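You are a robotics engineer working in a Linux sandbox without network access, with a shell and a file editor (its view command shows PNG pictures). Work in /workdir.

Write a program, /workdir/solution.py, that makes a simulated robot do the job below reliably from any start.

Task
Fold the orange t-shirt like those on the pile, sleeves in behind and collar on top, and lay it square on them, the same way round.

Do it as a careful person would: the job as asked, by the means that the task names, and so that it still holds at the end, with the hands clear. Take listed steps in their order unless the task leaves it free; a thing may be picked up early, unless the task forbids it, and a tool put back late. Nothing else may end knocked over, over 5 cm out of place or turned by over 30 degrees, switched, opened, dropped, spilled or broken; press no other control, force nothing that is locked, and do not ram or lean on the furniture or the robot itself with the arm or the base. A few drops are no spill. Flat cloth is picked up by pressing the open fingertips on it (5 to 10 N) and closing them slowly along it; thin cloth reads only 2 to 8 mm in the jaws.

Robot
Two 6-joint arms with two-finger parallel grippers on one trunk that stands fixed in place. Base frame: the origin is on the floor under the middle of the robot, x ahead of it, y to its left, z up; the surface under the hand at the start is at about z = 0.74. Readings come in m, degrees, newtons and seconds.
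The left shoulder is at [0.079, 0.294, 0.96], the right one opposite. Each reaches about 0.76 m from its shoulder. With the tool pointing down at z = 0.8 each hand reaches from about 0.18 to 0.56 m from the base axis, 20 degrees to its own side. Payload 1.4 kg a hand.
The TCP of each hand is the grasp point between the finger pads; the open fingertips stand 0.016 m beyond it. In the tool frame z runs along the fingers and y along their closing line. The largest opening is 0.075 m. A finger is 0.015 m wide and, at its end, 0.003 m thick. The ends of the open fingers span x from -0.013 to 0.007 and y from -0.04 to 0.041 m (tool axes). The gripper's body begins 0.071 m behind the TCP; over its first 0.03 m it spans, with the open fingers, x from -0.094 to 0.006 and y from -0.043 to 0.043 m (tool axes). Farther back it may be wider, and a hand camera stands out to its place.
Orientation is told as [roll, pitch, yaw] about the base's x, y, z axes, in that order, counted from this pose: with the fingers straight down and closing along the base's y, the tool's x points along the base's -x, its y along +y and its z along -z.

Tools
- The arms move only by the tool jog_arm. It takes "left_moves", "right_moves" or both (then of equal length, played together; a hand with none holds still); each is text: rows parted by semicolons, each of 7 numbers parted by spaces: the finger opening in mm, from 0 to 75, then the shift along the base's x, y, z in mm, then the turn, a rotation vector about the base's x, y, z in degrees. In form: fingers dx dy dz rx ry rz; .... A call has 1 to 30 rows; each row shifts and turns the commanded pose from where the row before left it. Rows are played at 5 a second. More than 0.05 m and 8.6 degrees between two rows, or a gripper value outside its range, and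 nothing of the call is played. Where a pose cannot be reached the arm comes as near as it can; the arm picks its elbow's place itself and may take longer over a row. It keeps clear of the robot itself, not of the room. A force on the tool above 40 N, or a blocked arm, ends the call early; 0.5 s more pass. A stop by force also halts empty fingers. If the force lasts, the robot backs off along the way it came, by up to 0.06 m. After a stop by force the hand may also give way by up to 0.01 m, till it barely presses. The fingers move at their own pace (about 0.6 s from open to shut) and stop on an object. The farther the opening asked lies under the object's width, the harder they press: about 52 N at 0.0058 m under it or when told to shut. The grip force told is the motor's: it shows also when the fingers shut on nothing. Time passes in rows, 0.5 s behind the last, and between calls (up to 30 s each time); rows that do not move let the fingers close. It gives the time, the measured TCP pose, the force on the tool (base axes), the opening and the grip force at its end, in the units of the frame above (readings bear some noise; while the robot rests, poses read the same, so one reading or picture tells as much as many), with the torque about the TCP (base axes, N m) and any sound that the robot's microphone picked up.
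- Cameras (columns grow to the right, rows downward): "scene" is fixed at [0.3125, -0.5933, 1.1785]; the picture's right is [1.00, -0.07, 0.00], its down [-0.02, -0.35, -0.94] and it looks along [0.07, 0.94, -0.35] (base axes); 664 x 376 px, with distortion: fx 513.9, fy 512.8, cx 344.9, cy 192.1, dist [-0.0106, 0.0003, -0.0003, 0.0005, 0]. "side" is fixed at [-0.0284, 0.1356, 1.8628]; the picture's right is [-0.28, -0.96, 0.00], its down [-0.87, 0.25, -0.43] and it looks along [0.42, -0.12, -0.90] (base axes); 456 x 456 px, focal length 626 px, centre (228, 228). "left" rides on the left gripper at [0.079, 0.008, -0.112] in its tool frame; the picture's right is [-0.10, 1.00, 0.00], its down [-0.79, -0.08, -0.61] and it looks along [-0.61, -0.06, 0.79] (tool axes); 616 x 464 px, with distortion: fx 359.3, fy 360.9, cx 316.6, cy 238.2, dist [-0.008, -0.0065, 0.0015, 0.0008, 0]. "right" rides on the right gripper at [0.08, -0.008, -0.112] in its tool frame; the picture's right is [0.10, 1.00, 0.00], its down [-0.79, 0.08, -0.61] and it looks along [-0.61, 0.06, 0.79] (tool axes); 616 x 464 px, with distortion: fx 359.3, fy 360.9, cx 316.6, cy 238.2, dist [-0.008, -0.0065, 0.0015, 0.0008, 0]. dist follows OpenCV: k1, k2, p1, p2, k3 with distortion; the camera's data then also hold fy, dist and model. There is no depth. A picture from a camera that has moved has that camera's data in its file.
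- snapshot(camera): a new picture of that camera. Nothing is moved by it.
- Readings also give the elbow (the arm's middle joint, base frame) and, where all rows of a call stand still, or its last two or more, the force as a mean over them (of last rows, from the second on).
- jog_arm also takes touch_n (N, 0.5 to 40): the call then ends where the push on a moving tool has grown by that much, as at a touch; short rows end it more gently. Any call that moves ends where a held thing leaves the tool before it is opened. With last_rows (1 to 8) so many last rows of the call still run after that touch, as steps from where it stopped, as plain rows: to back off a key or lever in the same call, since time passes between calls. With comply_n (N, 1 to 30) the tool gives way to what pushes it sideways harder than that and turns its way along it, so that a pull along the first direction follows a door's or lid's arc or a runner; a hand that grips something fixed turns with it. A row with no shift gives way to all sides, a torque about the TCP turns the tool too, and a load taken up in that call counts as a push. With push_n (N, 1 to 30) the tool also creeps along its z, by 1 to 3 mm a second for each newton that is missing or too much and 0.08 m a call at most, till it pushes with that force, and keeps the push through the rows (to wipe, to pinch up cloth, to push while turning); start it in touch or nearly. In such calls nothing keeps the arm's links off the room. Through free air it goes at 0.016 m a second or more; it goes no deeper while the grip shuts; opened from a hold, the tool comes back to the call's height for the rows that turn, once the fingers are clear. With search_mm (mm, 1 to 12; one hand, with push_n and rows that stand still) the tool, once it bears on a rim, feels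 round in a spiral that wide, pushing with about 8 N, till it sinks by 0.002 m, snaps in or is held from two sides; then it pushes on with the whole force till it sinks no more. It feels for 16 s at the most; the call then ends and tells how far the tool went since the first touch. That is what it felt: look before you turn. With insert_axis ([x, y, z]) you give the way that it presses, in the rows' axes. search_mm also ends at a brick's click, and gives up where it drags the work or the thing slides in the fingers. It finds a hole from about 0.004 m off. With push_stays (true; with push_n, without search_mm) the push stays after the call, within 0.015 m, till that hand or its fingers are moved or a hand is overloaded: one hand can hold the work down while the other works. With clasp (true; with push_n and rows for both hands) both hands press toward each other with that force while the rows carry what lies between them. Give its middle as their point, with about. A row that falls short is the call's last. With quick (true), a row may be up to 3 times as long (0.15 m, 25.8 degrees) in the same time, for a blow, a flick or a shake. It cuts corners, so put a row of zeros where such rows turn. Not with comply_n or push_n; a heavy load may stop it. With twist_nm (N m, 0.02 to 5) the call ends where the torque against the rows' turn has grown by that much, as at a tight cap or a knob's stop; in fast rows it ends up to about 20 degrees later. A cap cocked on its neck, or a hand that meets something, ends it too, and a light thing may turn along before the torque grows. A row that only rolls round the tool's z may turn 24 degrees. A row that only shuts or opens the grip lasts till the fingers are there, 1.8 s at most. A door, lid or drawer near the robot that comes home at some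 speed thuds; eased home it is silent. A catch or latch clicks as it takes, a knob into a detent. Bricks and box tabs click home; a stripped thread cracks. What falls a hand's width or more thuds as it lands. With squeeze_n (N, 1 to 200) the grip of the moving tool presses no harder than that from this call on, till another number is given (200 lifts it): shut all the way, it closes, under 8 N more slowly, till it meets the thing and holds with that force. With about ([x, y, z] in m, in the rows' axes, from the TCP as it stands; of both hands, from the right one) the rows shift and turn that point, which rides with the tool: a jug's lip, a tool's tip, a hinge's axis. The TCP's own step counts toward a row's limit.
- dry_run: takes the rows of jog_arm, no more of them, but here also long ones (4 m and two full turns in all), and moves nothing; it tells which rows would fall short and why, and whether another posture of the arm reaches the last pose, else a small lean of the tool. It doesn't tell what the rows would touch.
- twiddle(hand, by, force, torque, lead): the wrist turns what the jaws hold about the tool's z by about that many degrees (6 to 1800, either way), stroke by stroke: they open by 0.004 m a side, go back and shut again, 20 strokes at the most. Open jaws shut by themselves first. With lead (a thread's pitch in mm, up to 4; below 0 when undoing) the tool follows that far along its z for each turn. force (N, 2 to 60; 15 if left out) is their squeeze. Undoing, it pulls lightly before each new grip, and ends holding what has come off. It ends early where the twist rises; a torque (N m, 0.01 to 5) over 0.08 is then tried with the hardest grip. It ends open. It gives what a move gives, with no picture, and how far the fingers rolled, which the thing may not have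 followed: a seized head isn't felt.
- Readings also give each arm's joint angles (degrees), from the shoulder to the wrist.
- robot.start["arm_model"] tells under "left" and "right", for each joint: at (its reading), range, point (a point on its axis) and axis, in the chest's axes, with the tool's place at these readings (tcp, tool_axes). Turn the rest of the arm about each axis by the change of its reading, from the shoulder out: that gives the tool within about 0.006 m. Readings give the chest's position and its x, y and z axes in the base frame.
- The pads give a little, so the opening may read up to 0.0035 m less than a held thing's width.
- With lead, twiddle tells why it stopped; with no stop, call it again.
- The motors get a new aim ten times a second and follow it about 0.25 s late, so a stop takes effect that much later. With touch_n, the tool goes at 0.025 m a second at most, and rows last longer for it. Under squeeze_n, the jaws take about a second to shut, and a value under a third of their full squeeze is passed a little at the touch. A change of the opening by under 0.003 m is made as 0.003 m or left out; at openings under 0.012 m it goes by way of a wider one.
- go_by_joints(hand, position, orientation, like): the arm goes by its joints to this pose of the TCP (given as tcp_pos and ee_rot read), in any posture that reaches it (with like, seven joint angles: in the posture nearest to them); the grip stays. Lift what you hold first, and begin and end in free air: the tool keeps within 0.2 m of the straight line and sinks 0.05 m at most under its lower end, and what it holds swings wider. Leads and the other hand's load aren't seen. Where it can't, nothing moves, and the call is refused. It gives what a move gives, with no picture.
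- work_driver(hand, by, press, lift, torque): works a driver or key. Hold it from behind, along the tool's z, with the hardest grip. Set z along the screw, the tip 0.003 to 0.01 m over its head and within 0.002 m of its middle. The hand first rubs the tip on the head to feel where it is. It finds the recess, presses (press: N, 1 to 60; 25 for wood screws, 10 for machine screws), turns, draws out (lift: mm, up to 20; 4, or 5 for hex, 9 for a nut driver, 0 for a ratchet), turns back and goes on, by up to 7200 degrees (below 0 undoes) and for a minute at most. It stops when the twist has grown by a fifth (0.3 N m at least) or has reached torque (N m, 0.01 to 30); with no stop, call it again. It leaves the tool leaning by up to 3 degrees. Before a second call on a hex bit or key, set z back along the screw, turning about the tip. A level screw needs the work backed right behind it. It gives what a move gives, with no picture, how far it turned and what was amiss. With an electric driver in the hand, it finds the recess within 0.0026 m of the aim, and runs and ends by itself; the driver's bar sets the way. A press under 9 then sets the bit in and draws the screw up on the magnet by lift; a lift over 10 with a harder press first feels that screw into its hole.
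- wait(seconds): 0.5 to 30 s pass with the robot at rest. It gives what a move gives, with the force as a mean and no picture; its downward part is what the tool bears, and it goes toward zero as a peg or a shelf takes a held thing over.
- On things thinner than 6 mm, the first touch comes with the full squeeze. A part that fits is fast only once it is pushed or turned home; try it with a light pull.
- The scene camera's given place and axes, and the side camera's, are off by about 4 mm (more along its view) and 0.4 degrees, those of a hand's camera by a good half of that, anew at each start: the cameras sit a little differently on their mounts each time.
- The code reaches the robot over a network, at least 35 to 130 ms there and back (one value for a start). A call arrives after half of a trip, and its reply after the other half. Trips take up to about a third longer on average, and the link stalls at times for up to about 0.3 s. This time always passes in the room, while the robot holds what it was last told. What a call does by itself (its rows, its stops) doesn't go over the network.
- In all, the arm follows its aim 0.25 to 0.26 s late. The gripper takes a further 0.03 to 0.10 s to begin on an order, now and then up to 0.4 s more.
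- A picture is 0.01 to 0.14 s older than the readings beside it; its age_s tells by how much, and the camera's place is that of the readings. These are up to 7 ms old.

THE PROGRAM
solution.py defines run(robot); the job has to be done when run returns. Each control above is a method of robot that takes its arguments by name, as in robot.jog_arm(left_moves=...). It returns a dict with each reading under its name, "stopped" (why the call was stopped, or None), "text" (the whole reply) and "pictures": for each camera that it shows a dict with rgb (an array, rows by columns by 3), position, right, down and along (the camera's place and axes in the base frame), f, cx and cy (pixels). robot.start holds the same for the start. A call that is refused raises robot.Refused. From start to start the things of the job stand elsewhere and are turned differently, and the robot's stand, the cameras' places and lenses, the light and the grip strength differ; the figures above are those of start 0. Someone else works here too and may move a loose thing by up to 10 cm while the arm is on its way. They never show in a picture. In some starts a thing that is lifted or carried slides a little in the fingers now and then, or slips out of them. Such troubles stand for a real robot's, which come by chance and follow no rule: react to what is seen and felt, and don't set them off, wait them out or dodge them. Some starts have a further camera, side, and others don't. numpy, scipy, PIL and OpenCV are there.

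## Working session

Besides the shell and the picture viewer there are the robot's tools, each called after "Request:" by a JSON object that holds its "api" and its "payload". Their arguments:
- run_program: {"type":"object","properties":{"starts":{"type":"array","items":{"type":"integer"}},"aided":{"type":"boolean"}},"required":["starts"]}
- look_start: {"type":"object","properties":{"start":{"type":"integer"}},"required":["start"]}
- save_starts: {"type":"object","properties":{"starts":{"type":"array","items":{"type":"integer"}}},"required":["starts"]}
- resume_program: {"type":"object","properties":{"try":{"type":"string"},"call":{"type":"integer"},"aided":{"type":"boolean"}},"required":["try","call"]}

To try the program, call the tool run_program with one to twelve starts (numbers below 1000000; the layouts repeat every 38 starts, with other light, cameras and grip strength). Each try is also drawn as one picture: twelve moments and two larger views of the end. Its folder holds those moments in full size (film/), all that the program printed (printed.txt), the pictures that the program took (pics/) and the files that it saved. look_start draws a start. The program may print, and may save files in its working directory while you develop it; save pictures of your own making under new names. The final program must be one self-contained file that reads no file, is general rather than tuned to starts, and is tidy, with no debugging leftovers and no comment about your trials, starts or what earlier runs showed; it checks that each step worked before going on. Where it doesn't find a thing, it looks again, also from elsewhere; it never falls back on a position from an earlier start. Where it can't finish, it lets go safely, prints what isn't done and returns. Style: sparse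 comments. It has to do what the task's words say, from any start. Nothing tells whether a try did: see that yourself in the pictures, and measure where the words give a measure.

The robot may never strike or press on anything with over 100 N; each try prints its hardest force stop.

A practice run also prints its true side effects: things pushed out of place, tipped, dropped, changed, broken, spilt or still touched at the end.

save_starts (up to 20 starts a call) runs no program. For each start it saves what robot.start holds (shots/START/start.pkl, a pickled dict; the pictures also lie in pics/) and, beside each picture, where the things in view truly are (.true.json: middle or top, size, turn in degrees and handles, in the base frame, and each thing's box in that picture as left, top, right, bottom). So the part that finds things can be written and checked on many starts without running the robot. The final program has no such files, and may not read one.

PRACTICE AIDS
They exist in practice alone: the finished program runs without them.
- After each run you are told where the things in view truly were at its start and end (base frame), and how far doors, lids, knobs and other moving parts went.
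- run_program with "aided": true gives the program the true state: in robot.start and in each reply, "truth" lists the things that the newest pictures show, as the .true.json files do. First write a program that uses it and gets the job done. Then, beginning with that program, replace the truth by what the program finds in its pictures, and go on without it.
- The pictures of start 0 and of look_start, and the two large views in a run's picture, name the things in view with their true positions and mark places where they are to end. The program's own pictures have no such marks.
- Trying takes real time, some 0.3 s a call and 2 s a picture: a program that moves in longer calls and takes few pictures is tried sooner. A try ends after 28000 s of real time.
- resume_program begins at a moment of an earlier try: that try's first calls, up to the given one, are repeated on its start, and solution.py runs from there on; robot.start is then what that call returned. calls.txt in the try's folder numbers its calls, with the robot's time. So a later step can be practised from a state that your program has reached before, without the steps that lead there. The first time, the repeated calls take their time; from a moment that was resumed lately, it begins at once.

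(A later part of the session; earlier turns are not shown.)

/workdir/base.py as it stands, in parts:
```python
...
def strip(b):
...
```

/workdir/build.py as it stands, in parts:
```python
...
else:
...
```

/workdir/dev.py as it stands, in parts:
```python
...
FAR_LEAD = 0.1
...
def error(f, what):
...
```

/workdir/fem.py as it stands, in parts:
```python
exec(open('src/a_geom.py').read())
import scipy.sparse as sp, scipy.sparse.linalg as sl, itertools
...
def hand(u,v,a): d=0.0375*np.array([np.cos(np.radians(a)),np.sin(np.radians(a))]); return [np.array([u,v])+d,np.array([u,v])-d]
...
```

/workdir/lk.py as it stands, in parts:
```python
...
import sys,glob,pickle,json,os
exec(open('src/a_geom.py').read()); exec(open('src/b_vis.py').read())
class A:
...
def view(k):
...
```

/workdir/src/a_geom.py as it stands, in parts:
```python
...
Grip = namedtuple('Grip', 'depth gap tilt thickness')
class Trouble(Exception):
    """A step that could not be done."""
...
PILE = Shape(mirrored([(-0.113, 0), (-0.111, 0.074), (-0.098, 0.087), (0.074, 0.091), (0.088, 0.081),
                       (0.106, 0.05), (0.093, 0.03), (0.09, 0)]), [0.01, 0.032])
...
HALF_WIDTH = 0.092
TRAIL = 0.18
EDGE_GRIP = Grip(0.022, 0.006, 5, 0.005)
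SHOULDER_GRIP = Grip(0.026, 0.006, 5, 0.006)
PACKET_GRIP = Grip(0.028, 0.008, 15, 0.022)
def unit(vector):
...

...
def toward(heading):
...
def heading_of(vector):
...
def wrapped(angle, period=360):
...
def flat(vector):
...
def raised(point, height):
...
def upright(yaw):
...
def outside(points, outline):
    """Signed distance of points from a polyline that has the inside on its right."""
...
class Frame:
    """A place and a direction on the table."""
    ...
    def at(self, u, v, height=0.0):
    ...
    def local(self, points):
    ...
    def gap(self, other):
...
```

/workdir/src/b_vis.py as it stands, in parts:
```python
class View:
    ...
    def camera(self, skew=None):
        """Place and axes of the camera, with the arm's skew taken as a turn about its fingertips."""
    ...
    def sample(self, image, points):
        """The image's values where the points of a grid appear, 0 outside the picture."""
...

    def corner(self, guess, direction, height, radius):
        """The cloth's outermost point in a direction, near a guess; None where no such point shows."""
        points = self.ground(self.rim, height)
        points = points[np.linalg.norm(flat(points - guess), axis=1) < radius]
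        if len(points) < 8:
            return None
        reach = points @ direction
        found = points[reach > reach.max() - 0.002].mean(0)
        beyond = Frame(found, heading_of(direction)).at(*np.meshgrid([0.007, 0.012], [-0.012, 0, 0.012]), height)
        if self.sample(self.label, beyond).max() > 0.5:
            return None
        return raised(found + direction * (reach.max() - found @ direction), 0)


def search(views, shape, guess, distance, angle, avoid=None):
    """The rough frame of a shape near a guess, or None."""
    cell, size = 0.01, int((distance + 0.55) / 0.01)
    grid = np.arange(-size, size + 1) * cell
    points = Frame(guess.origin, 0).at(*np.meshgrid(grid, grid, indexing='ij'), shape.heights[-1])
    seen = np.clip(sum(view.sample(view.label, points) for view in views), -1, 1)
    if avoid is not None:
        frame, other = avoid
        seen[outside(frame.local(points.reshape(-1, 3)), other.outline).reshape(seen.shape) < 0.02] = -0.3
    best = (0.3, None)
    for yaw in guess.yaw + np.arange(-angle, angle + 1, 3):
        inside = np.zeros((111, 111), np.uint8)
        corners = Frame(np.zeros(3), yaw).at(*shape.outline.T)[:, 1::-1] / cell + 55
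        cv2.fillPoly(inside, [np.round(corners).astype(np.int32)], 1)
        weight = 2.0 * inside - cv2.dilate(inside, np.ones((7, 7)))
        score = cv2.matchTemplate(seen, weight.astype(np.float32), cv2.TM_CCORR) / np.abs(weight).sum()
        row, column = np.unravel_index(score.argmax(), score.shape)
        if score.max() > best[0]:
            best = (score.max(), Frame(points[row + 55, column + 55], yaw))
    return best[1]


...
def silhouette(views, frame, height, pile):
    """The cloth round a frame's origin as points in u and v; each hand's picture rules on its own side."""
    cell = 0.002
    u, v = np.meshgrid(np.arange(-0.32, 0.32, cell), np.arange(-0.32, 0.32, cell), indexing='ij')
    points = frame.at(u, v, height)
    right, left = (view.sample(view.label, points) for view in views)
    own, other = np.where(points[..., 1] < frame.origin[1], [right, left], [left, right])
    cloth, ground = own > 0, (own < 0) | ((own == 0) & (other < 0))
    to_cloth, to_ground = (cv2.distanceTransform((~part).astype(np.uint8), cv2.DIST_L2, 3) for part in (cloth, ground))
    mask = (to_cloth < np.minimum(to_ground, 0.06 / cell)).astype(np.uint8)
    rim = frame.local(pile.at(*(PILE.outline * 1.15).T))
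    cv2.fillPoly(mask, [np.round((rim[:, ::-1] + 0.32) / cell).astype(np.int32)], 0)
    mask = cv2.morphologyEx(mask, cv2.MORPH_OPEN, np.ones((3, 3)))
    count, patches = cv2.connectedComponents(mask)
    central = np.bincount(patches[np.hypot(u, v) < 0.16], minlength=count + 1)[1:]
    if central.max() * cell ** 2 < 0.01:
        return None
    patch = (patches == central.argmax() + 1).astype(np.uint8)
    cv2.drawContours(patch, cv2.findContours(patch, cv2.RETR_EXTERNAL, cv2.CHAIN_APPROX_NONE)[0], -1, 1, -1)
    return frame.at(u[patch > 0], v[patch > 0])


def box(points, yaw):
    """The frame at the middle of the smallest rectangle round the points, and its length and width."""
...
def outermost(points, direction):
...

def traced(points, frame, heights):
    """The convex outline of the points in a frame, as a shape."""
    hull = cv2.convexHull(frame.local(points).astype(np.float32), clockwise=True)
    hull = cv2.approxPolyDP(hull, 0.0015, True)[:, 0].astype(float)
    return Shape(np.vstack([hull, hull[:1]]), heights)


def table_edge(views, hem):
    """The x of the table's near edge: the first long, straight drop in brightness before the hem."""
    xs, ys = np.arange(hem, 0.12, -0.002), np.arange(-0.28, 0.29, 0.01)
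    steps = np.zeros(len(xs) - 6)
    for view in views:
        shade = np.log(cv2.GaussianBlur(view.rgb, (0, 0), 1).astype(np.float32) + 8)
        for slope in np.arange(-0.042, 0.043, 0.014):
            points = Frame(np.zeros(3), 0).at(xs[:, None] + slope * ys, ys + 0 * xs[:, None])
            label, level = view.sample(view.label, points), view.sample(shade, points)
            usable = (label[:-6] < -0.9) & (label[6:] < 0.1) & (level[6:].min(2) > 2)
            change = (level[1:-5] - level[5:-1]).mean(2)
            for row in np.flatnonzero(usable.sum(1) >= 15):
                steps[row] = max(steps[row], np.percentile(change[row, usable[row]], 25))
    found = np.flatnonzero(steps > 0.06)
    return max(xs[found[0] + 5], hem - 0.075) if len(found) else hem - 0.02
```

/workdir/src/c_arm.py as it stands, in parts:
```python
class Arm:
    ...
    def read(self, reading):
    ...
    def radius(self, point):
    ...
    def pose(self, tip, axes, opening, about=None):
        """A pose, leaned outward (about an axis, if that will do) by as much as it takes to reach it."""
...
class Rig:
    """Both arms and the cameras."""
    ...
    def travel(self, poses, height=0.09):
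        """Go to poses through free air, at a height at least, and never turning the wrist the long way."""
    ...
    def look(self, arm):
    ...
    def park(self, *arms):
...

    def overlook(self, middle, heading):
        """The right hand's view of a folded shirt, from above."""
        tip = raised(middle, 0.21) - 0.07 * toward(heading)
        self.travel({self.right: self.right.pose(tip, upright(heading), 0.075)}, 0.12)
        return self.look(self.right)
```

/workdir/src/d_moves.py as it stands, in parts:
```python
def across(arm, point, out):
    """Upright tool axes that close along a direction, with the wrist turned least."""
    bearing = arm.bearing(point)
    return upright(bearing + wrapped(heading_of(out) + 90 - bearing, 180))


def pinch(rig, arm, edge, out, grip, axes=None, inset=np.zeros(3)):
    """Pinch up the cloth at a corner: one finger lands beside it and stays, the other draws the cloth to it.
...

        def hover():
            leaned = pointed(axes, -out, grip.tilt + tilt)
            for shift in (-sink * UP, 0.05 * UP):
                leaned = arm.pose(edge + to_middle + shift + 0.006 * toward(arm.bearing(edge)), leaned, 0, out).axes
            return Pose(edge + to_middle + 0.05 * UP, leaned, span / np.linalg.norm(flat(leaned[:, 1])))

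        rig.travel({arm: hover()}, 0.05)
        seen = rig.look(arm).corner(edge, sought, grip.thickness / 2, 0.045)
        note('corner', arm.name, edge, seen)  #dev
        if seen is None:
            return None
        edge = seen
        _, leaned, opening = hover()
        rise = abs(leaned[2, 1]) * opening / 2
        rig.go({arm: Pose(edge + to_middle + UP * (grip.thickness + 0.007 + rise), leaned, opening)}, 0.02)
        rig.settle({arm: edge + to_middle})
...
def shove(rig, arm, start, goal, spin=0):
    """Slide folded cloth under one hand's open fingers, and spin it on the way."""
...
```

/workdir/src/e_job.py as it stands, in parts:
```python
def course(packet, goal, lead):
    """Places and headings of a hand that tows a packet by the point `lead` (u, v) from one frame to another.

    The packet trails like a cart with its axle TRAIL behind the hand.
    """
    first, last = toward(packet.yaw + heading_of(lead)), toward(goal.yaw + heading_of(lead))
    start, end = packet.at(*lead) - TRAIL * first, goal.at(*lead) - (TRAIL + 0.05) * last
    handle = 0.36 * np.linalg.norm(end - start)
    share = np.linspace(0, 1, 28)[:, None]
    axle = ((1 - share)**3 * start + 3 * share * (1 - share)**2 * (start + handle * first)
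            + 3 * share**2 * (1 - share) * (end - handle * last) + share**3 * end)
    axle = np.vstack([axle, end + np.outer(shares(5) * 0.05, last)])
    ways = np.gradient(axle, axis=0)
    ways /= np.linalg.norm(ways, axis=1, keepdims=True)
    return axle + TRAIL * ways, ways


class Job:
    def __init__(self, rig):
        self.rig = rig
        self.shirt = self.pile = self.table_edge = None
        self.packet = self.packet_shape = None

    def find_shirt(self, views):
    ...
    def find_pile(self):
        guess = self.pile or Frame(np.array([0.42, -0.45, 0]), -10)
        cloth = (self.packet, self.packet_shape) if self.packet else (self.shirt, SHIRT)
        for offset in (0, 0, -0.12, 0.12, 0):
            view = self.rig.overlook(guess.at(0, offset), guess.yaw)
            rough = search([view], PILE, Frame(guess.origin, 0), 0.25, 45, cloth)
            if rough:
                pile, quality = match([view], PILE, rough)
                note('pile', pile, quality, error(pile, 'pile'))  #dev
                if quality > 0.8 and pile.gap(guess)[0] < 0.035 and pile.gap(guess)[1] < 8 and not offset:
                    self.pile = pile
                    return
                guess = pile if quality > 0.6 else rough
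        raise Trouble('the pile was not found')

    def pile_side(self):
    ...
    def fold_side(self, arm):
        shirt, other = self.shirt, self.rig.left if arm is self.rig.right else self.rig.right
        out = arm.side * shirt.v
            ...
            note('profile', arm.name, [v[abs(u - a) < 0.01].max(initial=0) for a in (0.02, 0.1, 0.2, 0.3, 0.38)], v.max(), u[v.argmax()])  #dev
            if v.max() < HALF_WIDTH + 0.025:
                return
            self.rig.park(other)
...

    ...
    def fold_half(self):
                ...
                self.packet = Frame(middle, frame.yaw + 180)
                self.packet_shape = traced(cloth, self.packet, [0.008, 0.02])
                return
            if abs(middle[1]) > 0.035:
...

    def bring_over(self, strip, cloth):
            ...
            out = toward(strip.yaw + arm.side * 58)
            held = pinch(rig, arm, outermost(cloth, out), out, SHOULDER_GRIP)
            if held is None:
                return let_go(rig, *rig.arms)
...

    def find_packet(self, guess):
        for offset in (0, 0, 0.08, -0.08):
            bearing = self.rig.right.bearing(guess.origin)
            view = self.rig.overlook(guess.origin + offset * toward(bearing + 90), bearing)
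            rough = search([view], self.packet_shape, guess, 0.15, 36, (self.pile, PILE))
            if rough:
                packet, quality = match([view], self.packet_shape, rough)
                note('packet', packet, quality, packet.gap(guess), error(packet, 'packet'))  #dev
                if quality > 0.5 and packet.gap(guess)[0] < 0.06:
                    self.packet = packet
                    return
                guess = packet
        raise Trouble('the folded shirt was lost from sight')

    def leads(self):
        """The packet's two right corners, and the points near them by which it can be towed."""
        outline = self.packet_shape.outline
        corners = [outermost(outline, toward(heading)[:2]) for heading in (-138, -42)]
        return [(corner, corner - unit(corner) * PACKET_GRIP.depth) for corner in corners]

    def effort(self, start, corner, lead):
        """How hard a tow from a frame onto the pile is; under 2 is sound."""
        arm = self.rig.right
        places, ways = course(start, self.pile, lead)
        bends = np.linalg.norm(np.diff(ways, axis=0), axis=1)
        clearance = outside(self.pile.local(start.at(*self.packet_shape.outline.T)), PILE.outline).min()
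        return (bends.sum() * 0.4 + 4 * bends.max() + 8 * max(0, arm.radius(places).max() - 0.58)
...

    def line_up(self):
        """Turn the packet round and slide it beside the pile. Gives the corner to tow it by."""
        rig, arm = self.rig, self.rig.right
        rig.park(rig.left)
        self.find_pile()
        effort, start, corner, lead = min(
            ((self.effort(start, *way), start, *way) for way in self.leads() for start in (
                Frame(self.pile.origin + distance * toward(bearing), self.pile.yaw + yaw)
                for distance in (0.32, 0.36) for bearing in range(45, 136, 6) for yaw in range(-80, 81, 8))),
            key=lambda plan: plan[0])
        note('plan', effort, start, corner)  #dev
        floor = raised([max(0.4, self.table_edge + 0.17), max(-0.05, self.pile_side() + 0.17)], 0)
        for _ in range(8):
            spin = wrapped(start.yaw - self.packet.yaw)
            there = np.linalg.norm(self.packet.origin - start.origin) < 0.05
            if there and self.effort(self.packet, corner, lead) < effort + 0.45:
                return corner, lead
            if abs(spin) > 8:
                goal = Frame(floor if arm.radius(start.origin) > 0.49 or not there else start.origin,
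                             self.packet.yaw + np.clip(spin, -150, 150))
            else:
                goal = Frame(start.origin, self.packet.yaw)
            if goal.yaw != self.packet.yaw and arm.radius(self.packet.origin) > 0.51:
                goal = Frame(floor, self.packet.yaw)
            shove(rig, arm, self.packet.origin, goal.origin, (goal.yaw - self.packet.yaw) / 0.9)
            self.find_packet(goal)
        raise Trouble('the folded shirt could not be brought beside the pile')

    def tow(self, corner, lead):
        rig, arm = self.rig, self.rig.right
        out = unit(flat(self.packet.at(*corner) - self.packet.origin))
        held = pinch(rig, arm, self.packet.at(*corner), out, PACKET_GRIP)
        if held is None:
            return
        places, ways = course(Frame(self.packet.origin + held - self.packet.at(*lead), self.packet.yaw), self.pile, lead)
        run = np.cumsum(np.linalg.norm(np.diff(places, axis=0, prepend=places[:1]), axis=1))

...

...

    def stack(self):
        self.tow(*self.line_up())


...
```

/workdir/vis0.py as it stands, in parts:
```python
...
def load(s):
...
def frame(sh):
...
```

View /workdir/tmp/s.png

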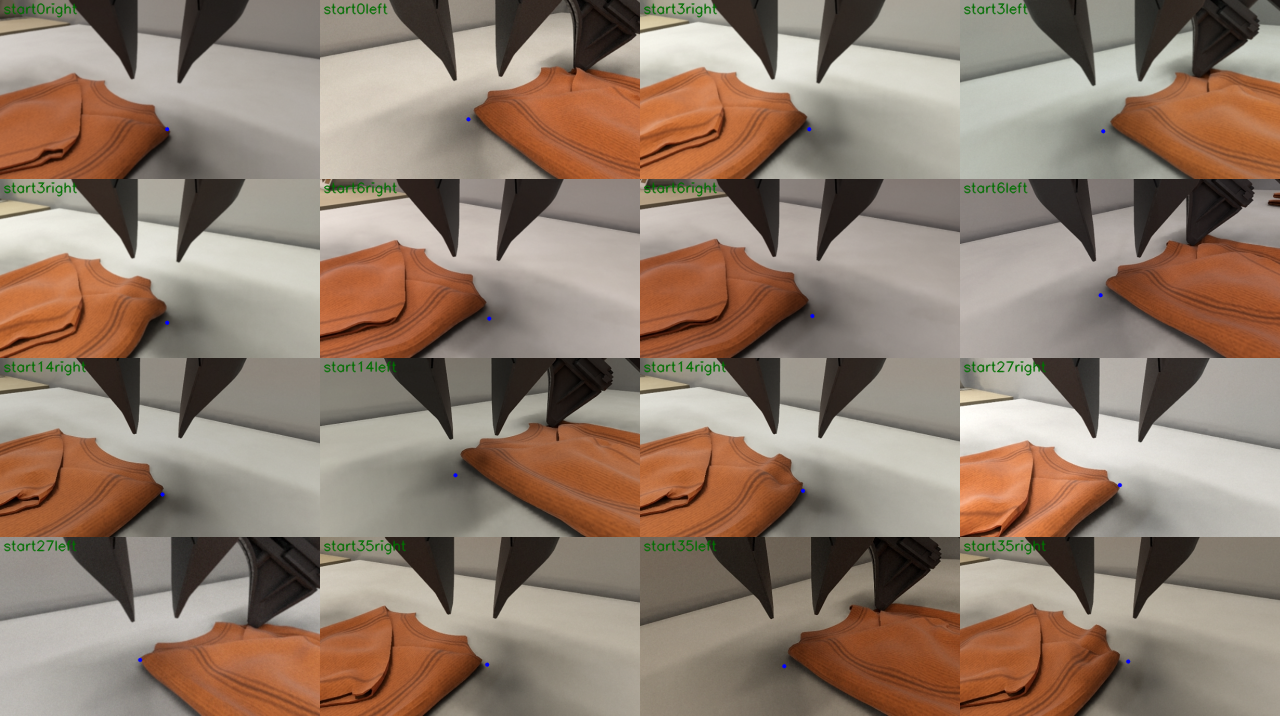

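```bash
cd /workdir; ls shots | head -50 | tr '\n' ' '; ls shots/0 shots/0/pics; cat mock2.py | head -70
```

```text
0 1 10 1000 1001 1002 1003 11 12 126 13 14 15 16 164 17 18 19 2 20 202 21 22 23 24 25 26 27 28 29 3 30 31 32 33 34 35 36 37 38 39 4 40 41 5 50 50000 50001 50002 50003 shots/0:
pics
start.pkl

shots/0/pics:
000_left.json
000_left.png
000_left.true.json
000_right.json
000_right.png
000_right.true.json
000_scene.json
000_scene.png
000_scene.true.json
000_side.json
000_side.png
000_side.true.json
import sys,os,numpy as np,cv2,time
from scipy.spatial.transform import Rotation as Rot
import base
from vis0 import load,frame,proj
src=open('solution.py').read()
MOUNT={'left':([0.079,0.008,-0.112],[[-0.10,1,0],[-0.79,-0.08,-0.61],[-0.61,-0.06,0.79]]),'right':([0.08,-0.008,-0.112],[[0.10,1,0],[-0.79,0.08,-0.61],[-0.61,0.06,0.79]])}
def one(n):
    g={}; exec(compile(src,'solution.py','exec'),g); F=g['Frame']
    d,sh,p=load(n); o,u,v=frame(sh)
    W=dict(f=F(o,g['heading_of'](u)),o=g['SHIRT'].outline.copy(),pile=F(np.array(p[0]['centre']),p[0]['yaw']+90) if p else F(np.array([0.44,-0.45,0]),5),h=0.003)
    def after(obj,name,fn):
        old=getattr(obj,name) if not isinstance(obj,dict) else obj[name]
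        def new(*a,**k): r=old(*a,**k); fn(*a,**k); return r
        obj.__setitem__(name,new) if isinstance(obj,dict) else setattr(obj,name,new)
    after(g,'drag',lambda rig,s,goal:W.update(f=goal))
    def hem(job,arm,c): m=(W['o'][:,0]<0.1)&(W['o'][:,1]*arm.side>0.09); W['o'][m,1]=0.09*arm.side
    def sl(job,arm,c,e): m=(W['o'][:,1]*arm.side>0.09); W['o'][m,1]=0.092*arm.side; W['o'][m,0]=np.minimum(W['o'][m,0]*1.06,0.428)
    after(g['Job'],'fold_hem',hem); after(g['Job'],'fold_in',sl)
    after(g['Job'],'bring_over',lambda *a:W.update(f=F(W['f'].at(0.11,0),180+W['f'].yaw),o=np.array([(-.11,-.095),(-.11,.095),(.11,.088),(.11,-.088)]),h=0.012))
    def sv(rig,arm,a,b,spin=0): W['f']=F(W['f'].origin+b-a,W['f'].yaw+spin*0.88)
    after(g,'shove',sv); after(g['Job'],'tow',lambda *a:W.update(f=W['pile'],h=0.05))
    class Mock:
        class Refused(Exception): pass
        def __init__(s):
            s.start=d; s.st=dict(d); s.K=base.reachers(s); s.t=0; s.n=0; s.pics=0; s.said=set()
            s.p={h:np.array(d[h+'_tcp_pos']) for h in('left','right')}; s.R={h:base.eul(d[h+'_ee_rot']) for h in s.p}
        def warn(s,*a):
            who=[sys._getframe(i).f_code.co_name for i in (4,5,6)]; k=(a[0],s.n)
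            if k not in s.said: s.said.add(k); print(' ',n,s.n,who,*a)
        def jog_arm(s,**kw):
            s.n+=1
            for h in s.p:
                if h+'_moves' not in kw: continue
                rows=kw[h+'_moves'].split(';'); assert len(rows)<=30
                for i,r in enumerate(rows):
                    r=np.array(r.split(),float); assert np.linalg.norm(r[1:4])<=50.0 and np.linalg.norm(r[4:])<=8.6,(s.n,i,r)
                    s.p[h]=s.p[h]+r[1:4]/1000; s.R[h]=Rot.from_rotvec(r[4:],degrees=True).as_matrix()@s.R[h]
                    sl=s.K[h].slack(s.p[h],s.R[h])
                    if sl<0: s.warn('slack',h,i,round(sl,1),s.p[h].round(3),s.K[h].joints(s.p[h],s.R[h])[0].round())
                    c=s.p[h]+s.R[h]@[0.08,0,-0.112]; over=np.abs(W['pile'].local(c)).max()<0.14
                    if (c[0]<0.12 and c[2]<0.9) or (c[0]<0.17 and c[2]<0.865) or c[2]<(0.815 if over else 0.765): s.warn('camera',h,i,c.round(3))
                    s.st[h+'_width']=max(r[0]/1000,0.003)
                s.st[h+'_tcp_pos']=list(s.p[h].round(4)); s.st[h+'_ee_rot']=list(Rot.from_matrix(s.R[h]@base.R0).as_euler('xyz',degrees=True).round(1))
            s.t+=len(rows)*0.2+0.6; s.st['time_s']=round(s.t,1)
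            return dict(s.st)
        def snapshot(s,camera):
            s.n+=1; s.pics+=1; c=dict(d['pictures'][camera])
            if camera in MOUNT:
                A=Rot.from_matrix(np.array(MOUNT[camera][1])).as_matrix()@s.R[camera].T
                c.update(position=s.p[camera]+s.R[camera]@MOUNT[camera][0],right=A[0],down=A[1],along=A[2])
                H,Wd=c['rgb'].shape[:2]; x,y=np.meshgrid((np.arange(Wd)-c['cx'])/c['f'],(np.arange(H)-c['cy'])/c['fy']); c['dist']=[0]*5
                ray=np.stack([x,y,x*0+1],-1)@A; im=np.full((H,Wd,3),200,np.uint8)
                for f,o,h in [(W['pile'],g['PILE'].outline,z) for z in(0.01,0.02,0.032)]+[(W['f'],W['o'],W['h'])]:
                    P=c['position']+ray*((0.74+h-c['position'][2])/np.minimum(ray[...,2],-1e-3))[...,None]; L=(f.local(P)*1000+600).astype(np.float32)
                    m=np.zeros((1200,1200),np.uint8); cv2.fillPoly(m,[(o*1000+600).astype(np.int32)],1)
                    im[cv2.remap(m,L[...,0],L[...,1],cv2.INTER_NEAREST)>0]=(200,100,40)
                c['rgb']=im
            return dict(pictures={camera:c})
    m=Mock(); t0=time.time(); g['run'](m); print(n,'sim',round(m.t),'calls',m.n,'pics',m.pics,'cpu',round(time.time()-t0),[l[2:-1] for l in open('log.txt') if l.startswith(('# plan','# UNR','# Trace'))])
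    os.rename('log.txt','mocklog.txt')
os.chdir('tmp'); _l=load
def load(n):
    os.chdir('..'); r=_l(n); os.chdir('tmp'); return r
for n in (sys.argv[1:] or range(38)): one(int(n))
```

```bash
cd /workdir; cat > t3.py <<'E'
import pickle,json,glob,sys
for f in sorted(glob.glob('src/*.py')): exec(open(f).read())
note=lambda *a:0; FAR_LEAD=0
from vis0 import load,frame
def layouts():
    for n in range(38):
        for m in (n,n+38,n+50,n+76):
            try: d,sh,p=load(m)
            except: continue
            if p and m%38==n: break
        else: print(n,'no pile'); continue
        o,u,v=frame(sh); yield n,d,Frame(np.array(p[0]['centre']),p[0]['yaw']+90),min(c[0] for c in sh['own_corners'])
if __name__=='__main__':
  for n,d,pile,hem in layouts():
    class R: start=d
    job=Job(Rig(R)); job.pile=pile; job.table_edge=0.265 if n==37 else 0.22; job.packet_shape=PILE
    corner=np.array([-0.105,-0.093]); lead=corner-unit(corner)*0.028
    e,st=min(((job.effort(s,corner,lead),s) for s in (Frame(pile.origin+D*toward(b),pile.yaw+y) for D in (0.3,0.34,0.38,0.42) for b in range(45,136,6) for y in range(-20,101,8))),key=lambda t:t[0])
    P,W=course(st,pile,lead); a=job.rig.right
    print(n,pile.origin[:2].round(2),round(pile.yaw),'| e %.2f'%e,st.origin[:2].round(2),'dyaw',round(st.yaw-pile.yaw),'r0 %.2f rmax %.2f rc %.2f'%(a.radius(P[0]),a.radius(P).max(),a.radius(st.origin)))
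E
python3 t3.py
```

```text
0 [ 0.42 -0.39] -28 | e 1.51 [ 0.53 -0.11] dyaw 84 r0 0.49 rmax 0.57 rc 0.50
1 [ 0.42 -0.3 ] -15 | e 1.49 [ 0.47 -0.  ] dyaw 84 r0 0.49 rmax 0.56 rc 0.50
2 [ 0.47 -0.49] -5 | e 1.32 [ 0.55 -0.2 ] dyaw 52 r0 0.49 rmax 0.60 rc 0.50
3 [ 0.4  -0.51] 2 | e 0.61 [ 0.57 -0.25] dyaw 4 r0 0.44 rmax 0.47 rc 0.51
4 [ 0.45 -0.44] -1 | e 1.00 [ 0.53 -0.15] dyaw 60 r0 0.50 rmax 0.56 rc 0.49
5 [ 0.47 -0.45] 1 | e 1.05 [ 0.55 -0.16] dyaw 52 r0 0.50 rmax 0.58 rc 0.51
6 [ 0.51 -0.57] -24 | e 2.86 [ 0.53 -0.15] dyaw 84 r0 0.50 rmax 0.72 rc 0.50
7 [ 0.5  -0.57] 15 | e 0.91 [ 0.55 -0.23] dyaw 28 r0 0.49 rmax 0.60 rc 0.50
8 [ 0.48 -0.46] -28 | e 2.42 [ 0.53 -0.12] dyaw 84 r0 0.50 rmax 0.66 rc 0.51
9 [ 0.42 -0.48] 19 | e 0.27 [ 0.54 -0.16] dyaw 20 r0 0.47 rmax 0.47 rc 0.50
10 no pile
11 no pile
12 [ 0.49 -0.5 ] 2 | e 1.34 [ 0.54 -0.16] dyaw 52 r0 0.50 rmax 0.61 rc 0.50
13 [ 0.47 -0.34] 11 | e 1.00 [ 0.49 -0.04] dyaw 60 r0 0.50 rmax 0.56 rc 0.50
14 [ 0.44 -0.55] 24 | e 0.12 [ 0.56 -0.24] dyaw 4 r0 0.46 rmax 0.48 rc 0.50
15 [ 0.38 -0.42] -21 | e 1.03 [ 0.54 -0.16] dyaw 76 r0 0.49 rmax 0.51 rc 0.50
16 [ 0.42 -0.42] 2 | e 0.77 [ 0.52 -0.14] dyaw 52 r0 0.48 rmax 0.50 rc 0.49
17 [ 0.49 -0.48] 27 | e 0.50 [ 0.51 -0.1 ] dyaw 36 r0 0.49 rmax 0.53 rc 0.50
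18 [ 0.45 -0.46] -3 | e 1.06 [ 0.53 -0.17] dyaw 60 r0 0.49 rmax 0.57 rc 0.49
19 [ 0.4  -0.34] 3 | e 0.80 [ 0.51 -0.06] dyaw 52 r0 0.48 rmax 0.48 rc 0.51
20 [ 0.42 -0.55] -12 | e 1.00 [ 0.55 -0.28] dyaw 52 r0 0.49 rmax 0.57 rc 0.49
21 [ 0.33 -0.47] -8 | e 0.45 [ 0.55 -0.26] dyaw 44 r0 0.46 rmax 0.46 rc 0.49
22 [ 0.51 -0.47] 0 | e 1.67 [ 0.52 -0.13] dyaw 60 r0 0.50 rmax 0.63 rc 0.49
23 [ 0.41 -0.42] -13 | e 1.06 [ 0.54 -0.15] dyaw 68 r0 0.50 rmax 0.53 rc 0.51
24 [ 0.45 -0.49] -19 | e 1.56 [ 0.55 -0.21] dyaw 68 r0 0.50 rmax 0.61 rc 0.50
25 [ 0.36 -0.41] -1 | e 0.43 [ 0.54 -0.18] dyaw 36 r0 0.46 rmax 0.46 rc 0.50
26 [ 0.38 -0.43] 7 | e 0.36 [ 0.54 -0.18] dyaw 36 r0 0.47 rmax 0.47 rc 0.50
27 [ 0.3  -0.48] 4 | e 0.04 [ 0.54 -0.24] dyaw -4 r0 0.39 rmax 0.39 rc 0.48
28 [ 0.42 -0.51] 2 | e 0.71 [ 0.55 -0.19] dyaw 52 r0 0.50 rmax 0.53 rc 0.50
29 [ 0.47 -0.44] 15 | e 0.70 [ 0.52 -0.11] dyaw 44 r0 0.49 rmax 0.54 rc 0.50
30 [ 0.46 -0.42] 24 | e 0.50 [ 0.52 -0.08] dyaw 36 r0 0.49 rmax 0.50 rc 0.51
31 [ 0.44 -0.38] 15 | e 0.63 [ 0.52 -0.09] dyaw 44 r0 0.49 rmax 0.50 rc 0.50
32 [ 0.43 -0.52] 26 | e 0.05 [ 0.55 -0.2 ] dyaw 4 r0 0.46 rmax 0.46 rc 0.50
33 [ 0.43 -0.6 ] 15 | e 0.37 [ 0.55 -0.28] dyaw 28 r0 0.49 rmax 0.52 rc 0.49
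34 no pile
35 [ 0.35 -0.38] 28 | e 0.04 [ 0.47 -0.06] dyaw -4 r0 0.39 rmax 0.39 rc 0.48
36 [ 0.38 -0.46] -2 | e 0.57 [ 0.55 -0.21] dyaw 44 r0 0.48 rmax 0.48 rc 0.50
37 [ 0.45 -0.3 ] -9 | e 1.62 [0.47 0.  ] dyaw 76 r0 0.49 rmax 0.59 rc 0.51
```

```bash
cd /workdir; python3 - <<'E'
import re
def sub(f,a,b,new):
    s=open(f).read(); i=s.index(a); j=s.index(b,i) if b else len(s); open(f,'w').write(s[:i]+new+s[j:])
def rep(f,a,b):
    s=open(f).read(); assert a in s,a; open(f,'w').write(s.replace(a,b))
sub('src/b_vis.py','    def corner(self','def search','''    def corner(self, guess, direction, thickness):
        """The cloth's outermost point in a direction, near a guess; None where no such point shows."""
        radius, grid = 0.05, np.arange(-0.05, 0.05, 0.001)
        points = Frame(guess, 0).at(*np.meshgrid(grid, grid), thickness / 2)
        cloth = points[(self.sample(self.label, points) > 0.5) & (np.hypot(*np.meshgrid(grid, grid)) < radius)]
        if len(cloth) < 150:
            return None
        found = outermost(cloth, direction)
        if (found - guess) @ direction > radius - 0.015:
            return None
        # The corner's height is unknown, so the guess decides where on the line of sight it lies.
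        sight = found - self.camera()[0]
        sight = flat(sight) / sight[2]
        return raised(found + sight * np.clip((guess - found) @ sight / (sight @ sight), -thickness / 2, thickness / 2), 0)


''')
sub('src/b_vis.py','def traced','def table_edge','')
rep('src/b_vis.py','''    right, left = (view.sample(view.label, points) for view in views)''','''    right, left = (view.sample(view.label, points) for view in (views[0], views[-1]))''')
rep('src/d_moves.py','corner(edge, sought, grip.thickness / 2, 0.045)','corner(edge, sought, grip.thickness)')
rep('src/a_geom.py','SHOULDER_GRIP = Grip(0.026, 0.006, 5, 0.006)','SHOULDER_GRIP = Grip(0.026, 0.006, 5, 0.018)')
rep('src/a_geom.py','TRAIL = 0.18','TRAIL = 0.18\nCORNER = np.array([-0.108, -0.092])\nLEAD = np.array([-0.087, -0.074])')
sub('src/c_arm.py','    def overlook','\n\ndef across' if False else None,'''    def overlook(self, middle, heading, height=0.21):
        """The right hand's view of a folded shirt, from above."""
        tip = raised(middle, height) - (0.6 * height - 0.056) * toward(heading)
        self.travel({self.right: self.right.pose(tip, upright(heading), 0.075)}, 0.12)
        return self.look(self.right)


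''')
E
tail -5 src/c_arm.py; head -5 src/d_moves.py
```

```text
        tip = raised(middle, height) - (0.6 * height - 0.056) * toward(heading)
        self.travel({self.right: self.right.pose(tip, upright(heading), 0.075)}, 0.12)
        return self.look(self.right)


def across(arm, point, out):
    """Upright tool axes that close along a direction, with the wrist turned least."""
    bearing = arm.bearing(point)
    return upright(bearing + wrapped(heading_of(out) + 90 - bearing, 180))
```

```bash
cd /workdir; cat > ed.py <<'E'
def sub(f,a,b,new):
    f='src/'+f+'.py'; s=open(f).read(); i=s.index(a); j=s.index(b,i) if b else len(s); open(f,'w').write(s[:i]+new+s[j:])
def rep(f,a,b):
    f='src/'+f+'.py'; s=open(f).read(); assert a in s,a; open(f,'w').write(s.replace(a,b))
E
python3 - <<'E'
from ed import *
J='e_job'
rep(J,"        self.shirt = self.pile = self.table_edge = None\n        self.packet = self.packet_shape = None\n","        self.shirt = self.packet = self.pile = self.table_edge = None\n")
rep(J,"(self.packet, self.packet_shape) if","(self.packet, PILE) if")
rep(J,"                self.packet_shape = traced(cloth, self.packet, [0.008, 0.02])\n","")
rep(J,"            if v.max() < HALF_WIDTH + 0.025:\n","            if v.max() < HALF_WIDTH + 0.03:\n")
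rep(J,"            held = pinch(rig, arm, outermost(cloth, out), out, SHOULDER_GRIP)\n","            held = pinch(rig, arm, outermost(cloth, out) + 0.008 * len(paths) * strip.u, out, SHOULDER_GRIP)\n")
sub(J,"    def find_packet","    def line_up",'''    def find_packet(self, guess):
        """Gives the folded shirt's points on the table, and keeps its frame."""
        for offset in (0, 0, 0.08, -0.08, 0):
            bearing = self.rig.right.bearing(guess.origin)
            view = self.rig.overlook(guess.origin + offset * toward(bearing + 90), bearing, 0.3)
            cloth = silhouette([view], guess, 0.012, self.pile)
            if cloth is not None:
                packet, size = box(cloth, guess.yaw)
                note('packet', packet, size, packet.gap(guess), error(packet, 'packet'))  #dev
                if packet.gap(guess)[0] < 0.05 and not offset:
                    self.packet = packet
                    return cloth
                guess = packet
        raise Trouble('the folded shirt was lost from sight')

    def effort(self, start):
        """How hard a tow from a frame onto the pile is."""
        arm = self.rig.right
        places, ways = course(start, self.pile)
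        bends = np.linalg.norm(np.diff(ways, axis=0), axis=1)
        clearance = outside(self.pile.local(start.at(*PILE.outline.T)), PILE.outline).min()
        return (bends.sum() * 0.4 + 4 * bends.max() + 8 * max(0, arm.radius(places).max() - 0.58)
                + 10 * max(0, arm.radius(places[0]) - 0.5) + 10 * max(0, arm.radius(start.origin) - 0.5)
                + 40 * max(0, 0.06 - clearance) + 30 * max(0, self.table_edge + 0.15 - start.origin[0]))

''')
sub(J,"    def line_up","        run = np.cumsum",'''    def line_up(self):
        """Turn the packet round and slide it to where the tow begins."""
        rig, arm = self.rig, self.rig.right
        start = min((Frame(self.pile.origin + distance * toward(bearing), self.pile.yaw + yaw)
                     for distance in (0.31, 0.35, 0.39) for bearing in range(45, 112, 6) for yaw in range(-12, 93, 8)),
                    key=self.effort)
        note('plan', self.effort(start), start)  #dev
        floor = raised([max(0.4, self.table_edge + 0.17), max(-0.05, self.pile_side() + 0.17)], 0)
        goal = self.packet
        for _ in range(8):
            spin = wrapped(start.yaw - self.packet.yaw)
            there = self.packet.gap(start)[0] < 0.05
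            if abs(spin) > 10 and arm.radius(self.packet.origin) > 0.51:
                goal = Frame(floor, self.packet.yaw)
            elif abs(spin) > 10:
                goal = Frame(floor, self.packet.yaw + np.clip(spin, -140, 140))
            else:
                goal = Frame(start.origin, self.packet.yaw)
            shove(rig, arm, self.packet.origin, goal.origin, (goal.yaw - self.packet.yaw) / 0.85)
            cloth = self.find_packet(goal)
            if self.packet.gap(start)[0] < 0.06 and self.effort(self.packet) < self.effort(start) + 0.45:
                return cloth
        raise Trouble('the folded shirt could not be brought beside the pile')

    def tow(self, cloth):
        rig, arm = self.rig, self.rig.right
        out = toward(self.packet.yaw + heading_of(LEAD))
        held = pinch(rig, arm, outermost(cloth, out), out, PACKET_GRIP)
        if held is None:
            return
        places, ways = course(Frame(self.packet.origin + held - self.packet.at(*LEAD), self.packet.yaw), self.pile)
        places = arm.base + (places - arm.base) * np.minimum(1, 0.65 / arm.radius(places))[:, None]
''')
rep(J,"        goal = self.packet\n","")
rep(J,"            there = self.packet.gap(start)[0] < 0.05\n","")
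rep(J,"        self.tow(*self.line_up())","        self.rig.park(self.rig.left)\n        self.find_pile()\n        self.tow(self.line_up())")
sub(J,"def course","    handle =",'''def course(packet, goal):
    """Places and headings of a hand that tows a packet by its point LEAD from one frame to another.

    The packet trails like a cart with its axle TRAIL behind the hand.
    """
    first, last = toward(packet.yaw + heading_of(LEAD)), toward(goal.yaw + heading_of(LEAD))
    start, end = packet.at(*LEAD) - TRAIL * first, goal.at(*LEAD) - (TRAIL + 0.05) * last
''')
rep('a_geom',"CORNER = np.array([-0.108, -0.092])\n","")
E
sed -i '/^FAR_LEAD/d' dev.py; python3 build.py; python3 mock2.py 0 6 8 27 14 20 2>&1 | cut -c1-200 | tail -30
```

```text
  0 83 ['pinch', 'bring_over', 'new'] camera right 5 [ 0.523 -0.152  0.765]
  0 88 ['go', 'pinch', 'bring_over'] camera left 9 [0.539 0.173 0.762]
  0 90 ['pinch', 'bring_over', 'new'] camera left 0 [0.538 0.171 0.762]
0 sim 220 calls 132 pics 45 cpu 4 ['plan 1.574 <0.531 -0.104 56.0>']
  6 83 ['pinch', 'bring_over', 'new'] camera right 5 [ 0.523 -0.157  0.765]
  6 88 ['go', 'pinch', 'bring_over'] camera left 9 [0.538 0.169 0.762]
  6 90 ['pinch', 'bring_over', 'new'] camera left 0 [0.537 0.167 0.762]
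  6 121 ['carry', 'tow', 'new'] slack right 11 -24.6 [ 0.664 -0.428  0.814] [ 82.  14.  59.  32. -46.]
  6 122 ['carry', 'tow', 'new'] slack right 0 -239.0 [ 0.616 -0.639  0.817] [ 85.  14. 101.  29. -36.]
  6 122 ['carry', 'tow', 'new'] camera right 9 [ 0.451 -0.666  0.808]
6 sim 226 calls 131 pics 45 cpu 4 ['plan 2.911 <0.531 -0.180 60.0>', 'UNREACHABLE right [0.683 -0.438 0.804]', 'UNREACHABLE right [0.691 -0.457 0.804]', 'UNREACHABLE right [0.687 -0.473 0.804]', 'UNRE
  8 83 ['pinch', 'bring_over', 'new'] camera right 5 [ 0.525 -0.159  0.765]
  8 88 ['go', 'pinch', 'bring_over'] camera left 9 [0.537 0.166 0.762]
  8 90 ['pinch', 'bring_over', 'new'] camera left 0 [0.536 0.165 0.762]
  8 121 ['carry', 'tow', 'new'] slack right 13 -24.2 [ 0.667 -0.422  0.814] [ 82.  14.  59.  32. -44.]
  8 122 ['carry', 'tow', 'new'] slack right 0 -128.5 [ 0.632 -0.557  0.816] [ 82.  14.  81.  33. -35.]
8 sim 222 calls 131 pics 45 cpu 4 ['plan 2.431 <0.528 -0.149 63.9>', 'UNREACHABLE right [0.681 -0.430 0.804]', 'UNREACHABLE right [0.684 -0.447 0.804]', 'UNREACHABLE right [0.686 -0.464 0.804]', 'UNRE
  27 83 ['pinch', 'bring_over', 'new'] camera right 5 [ 0.523 -0.157  0.765]
  27 88 ['go', 'pinch', 'bring_over'] camera left 9 [0.539 0.168 0.762]
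  27 90 ['pinch', 'bring_over', 'new'] camera left 0 [0.538 0.167 0.762]
27 sim 230 calls 139 pics 46 cpu 4 ['plan 0.041 <0.545 -0.237 8.0>']
  14 83 ['pinch', 'bring_over', 'new'] camera right 5 [ 0.523 -0.157  0.765]
  14 88 ['go', 'pinch', 'bring_over'] camera left 9 [0.538 0.169 0.762]
  14 90 ['pinch', 'bring_over', 'new'] camera left 0 [0.537 0.167 0.762]
14 sim 229 calls 139 pics 46 cpu 5 ['plan 0.185 <0.546 -0.264 28.0>']
  20 83 ['pinch', 'bring_over', 'new'] camera right 5 [ 0.524 -0.156  0.765]
  20 88 ['go', 'pinch', 'bring_over'] camera left 9 [0.539 0.167 0.762]
  20 90 ['pinch', 'bring_over', 'new'] camera left 0 [0.538 0.166 0.762]
20 sim 222 calls 132 pics 45 cpu 4 ['plan 1.008 <0.557 -0.275 40.0>']
```

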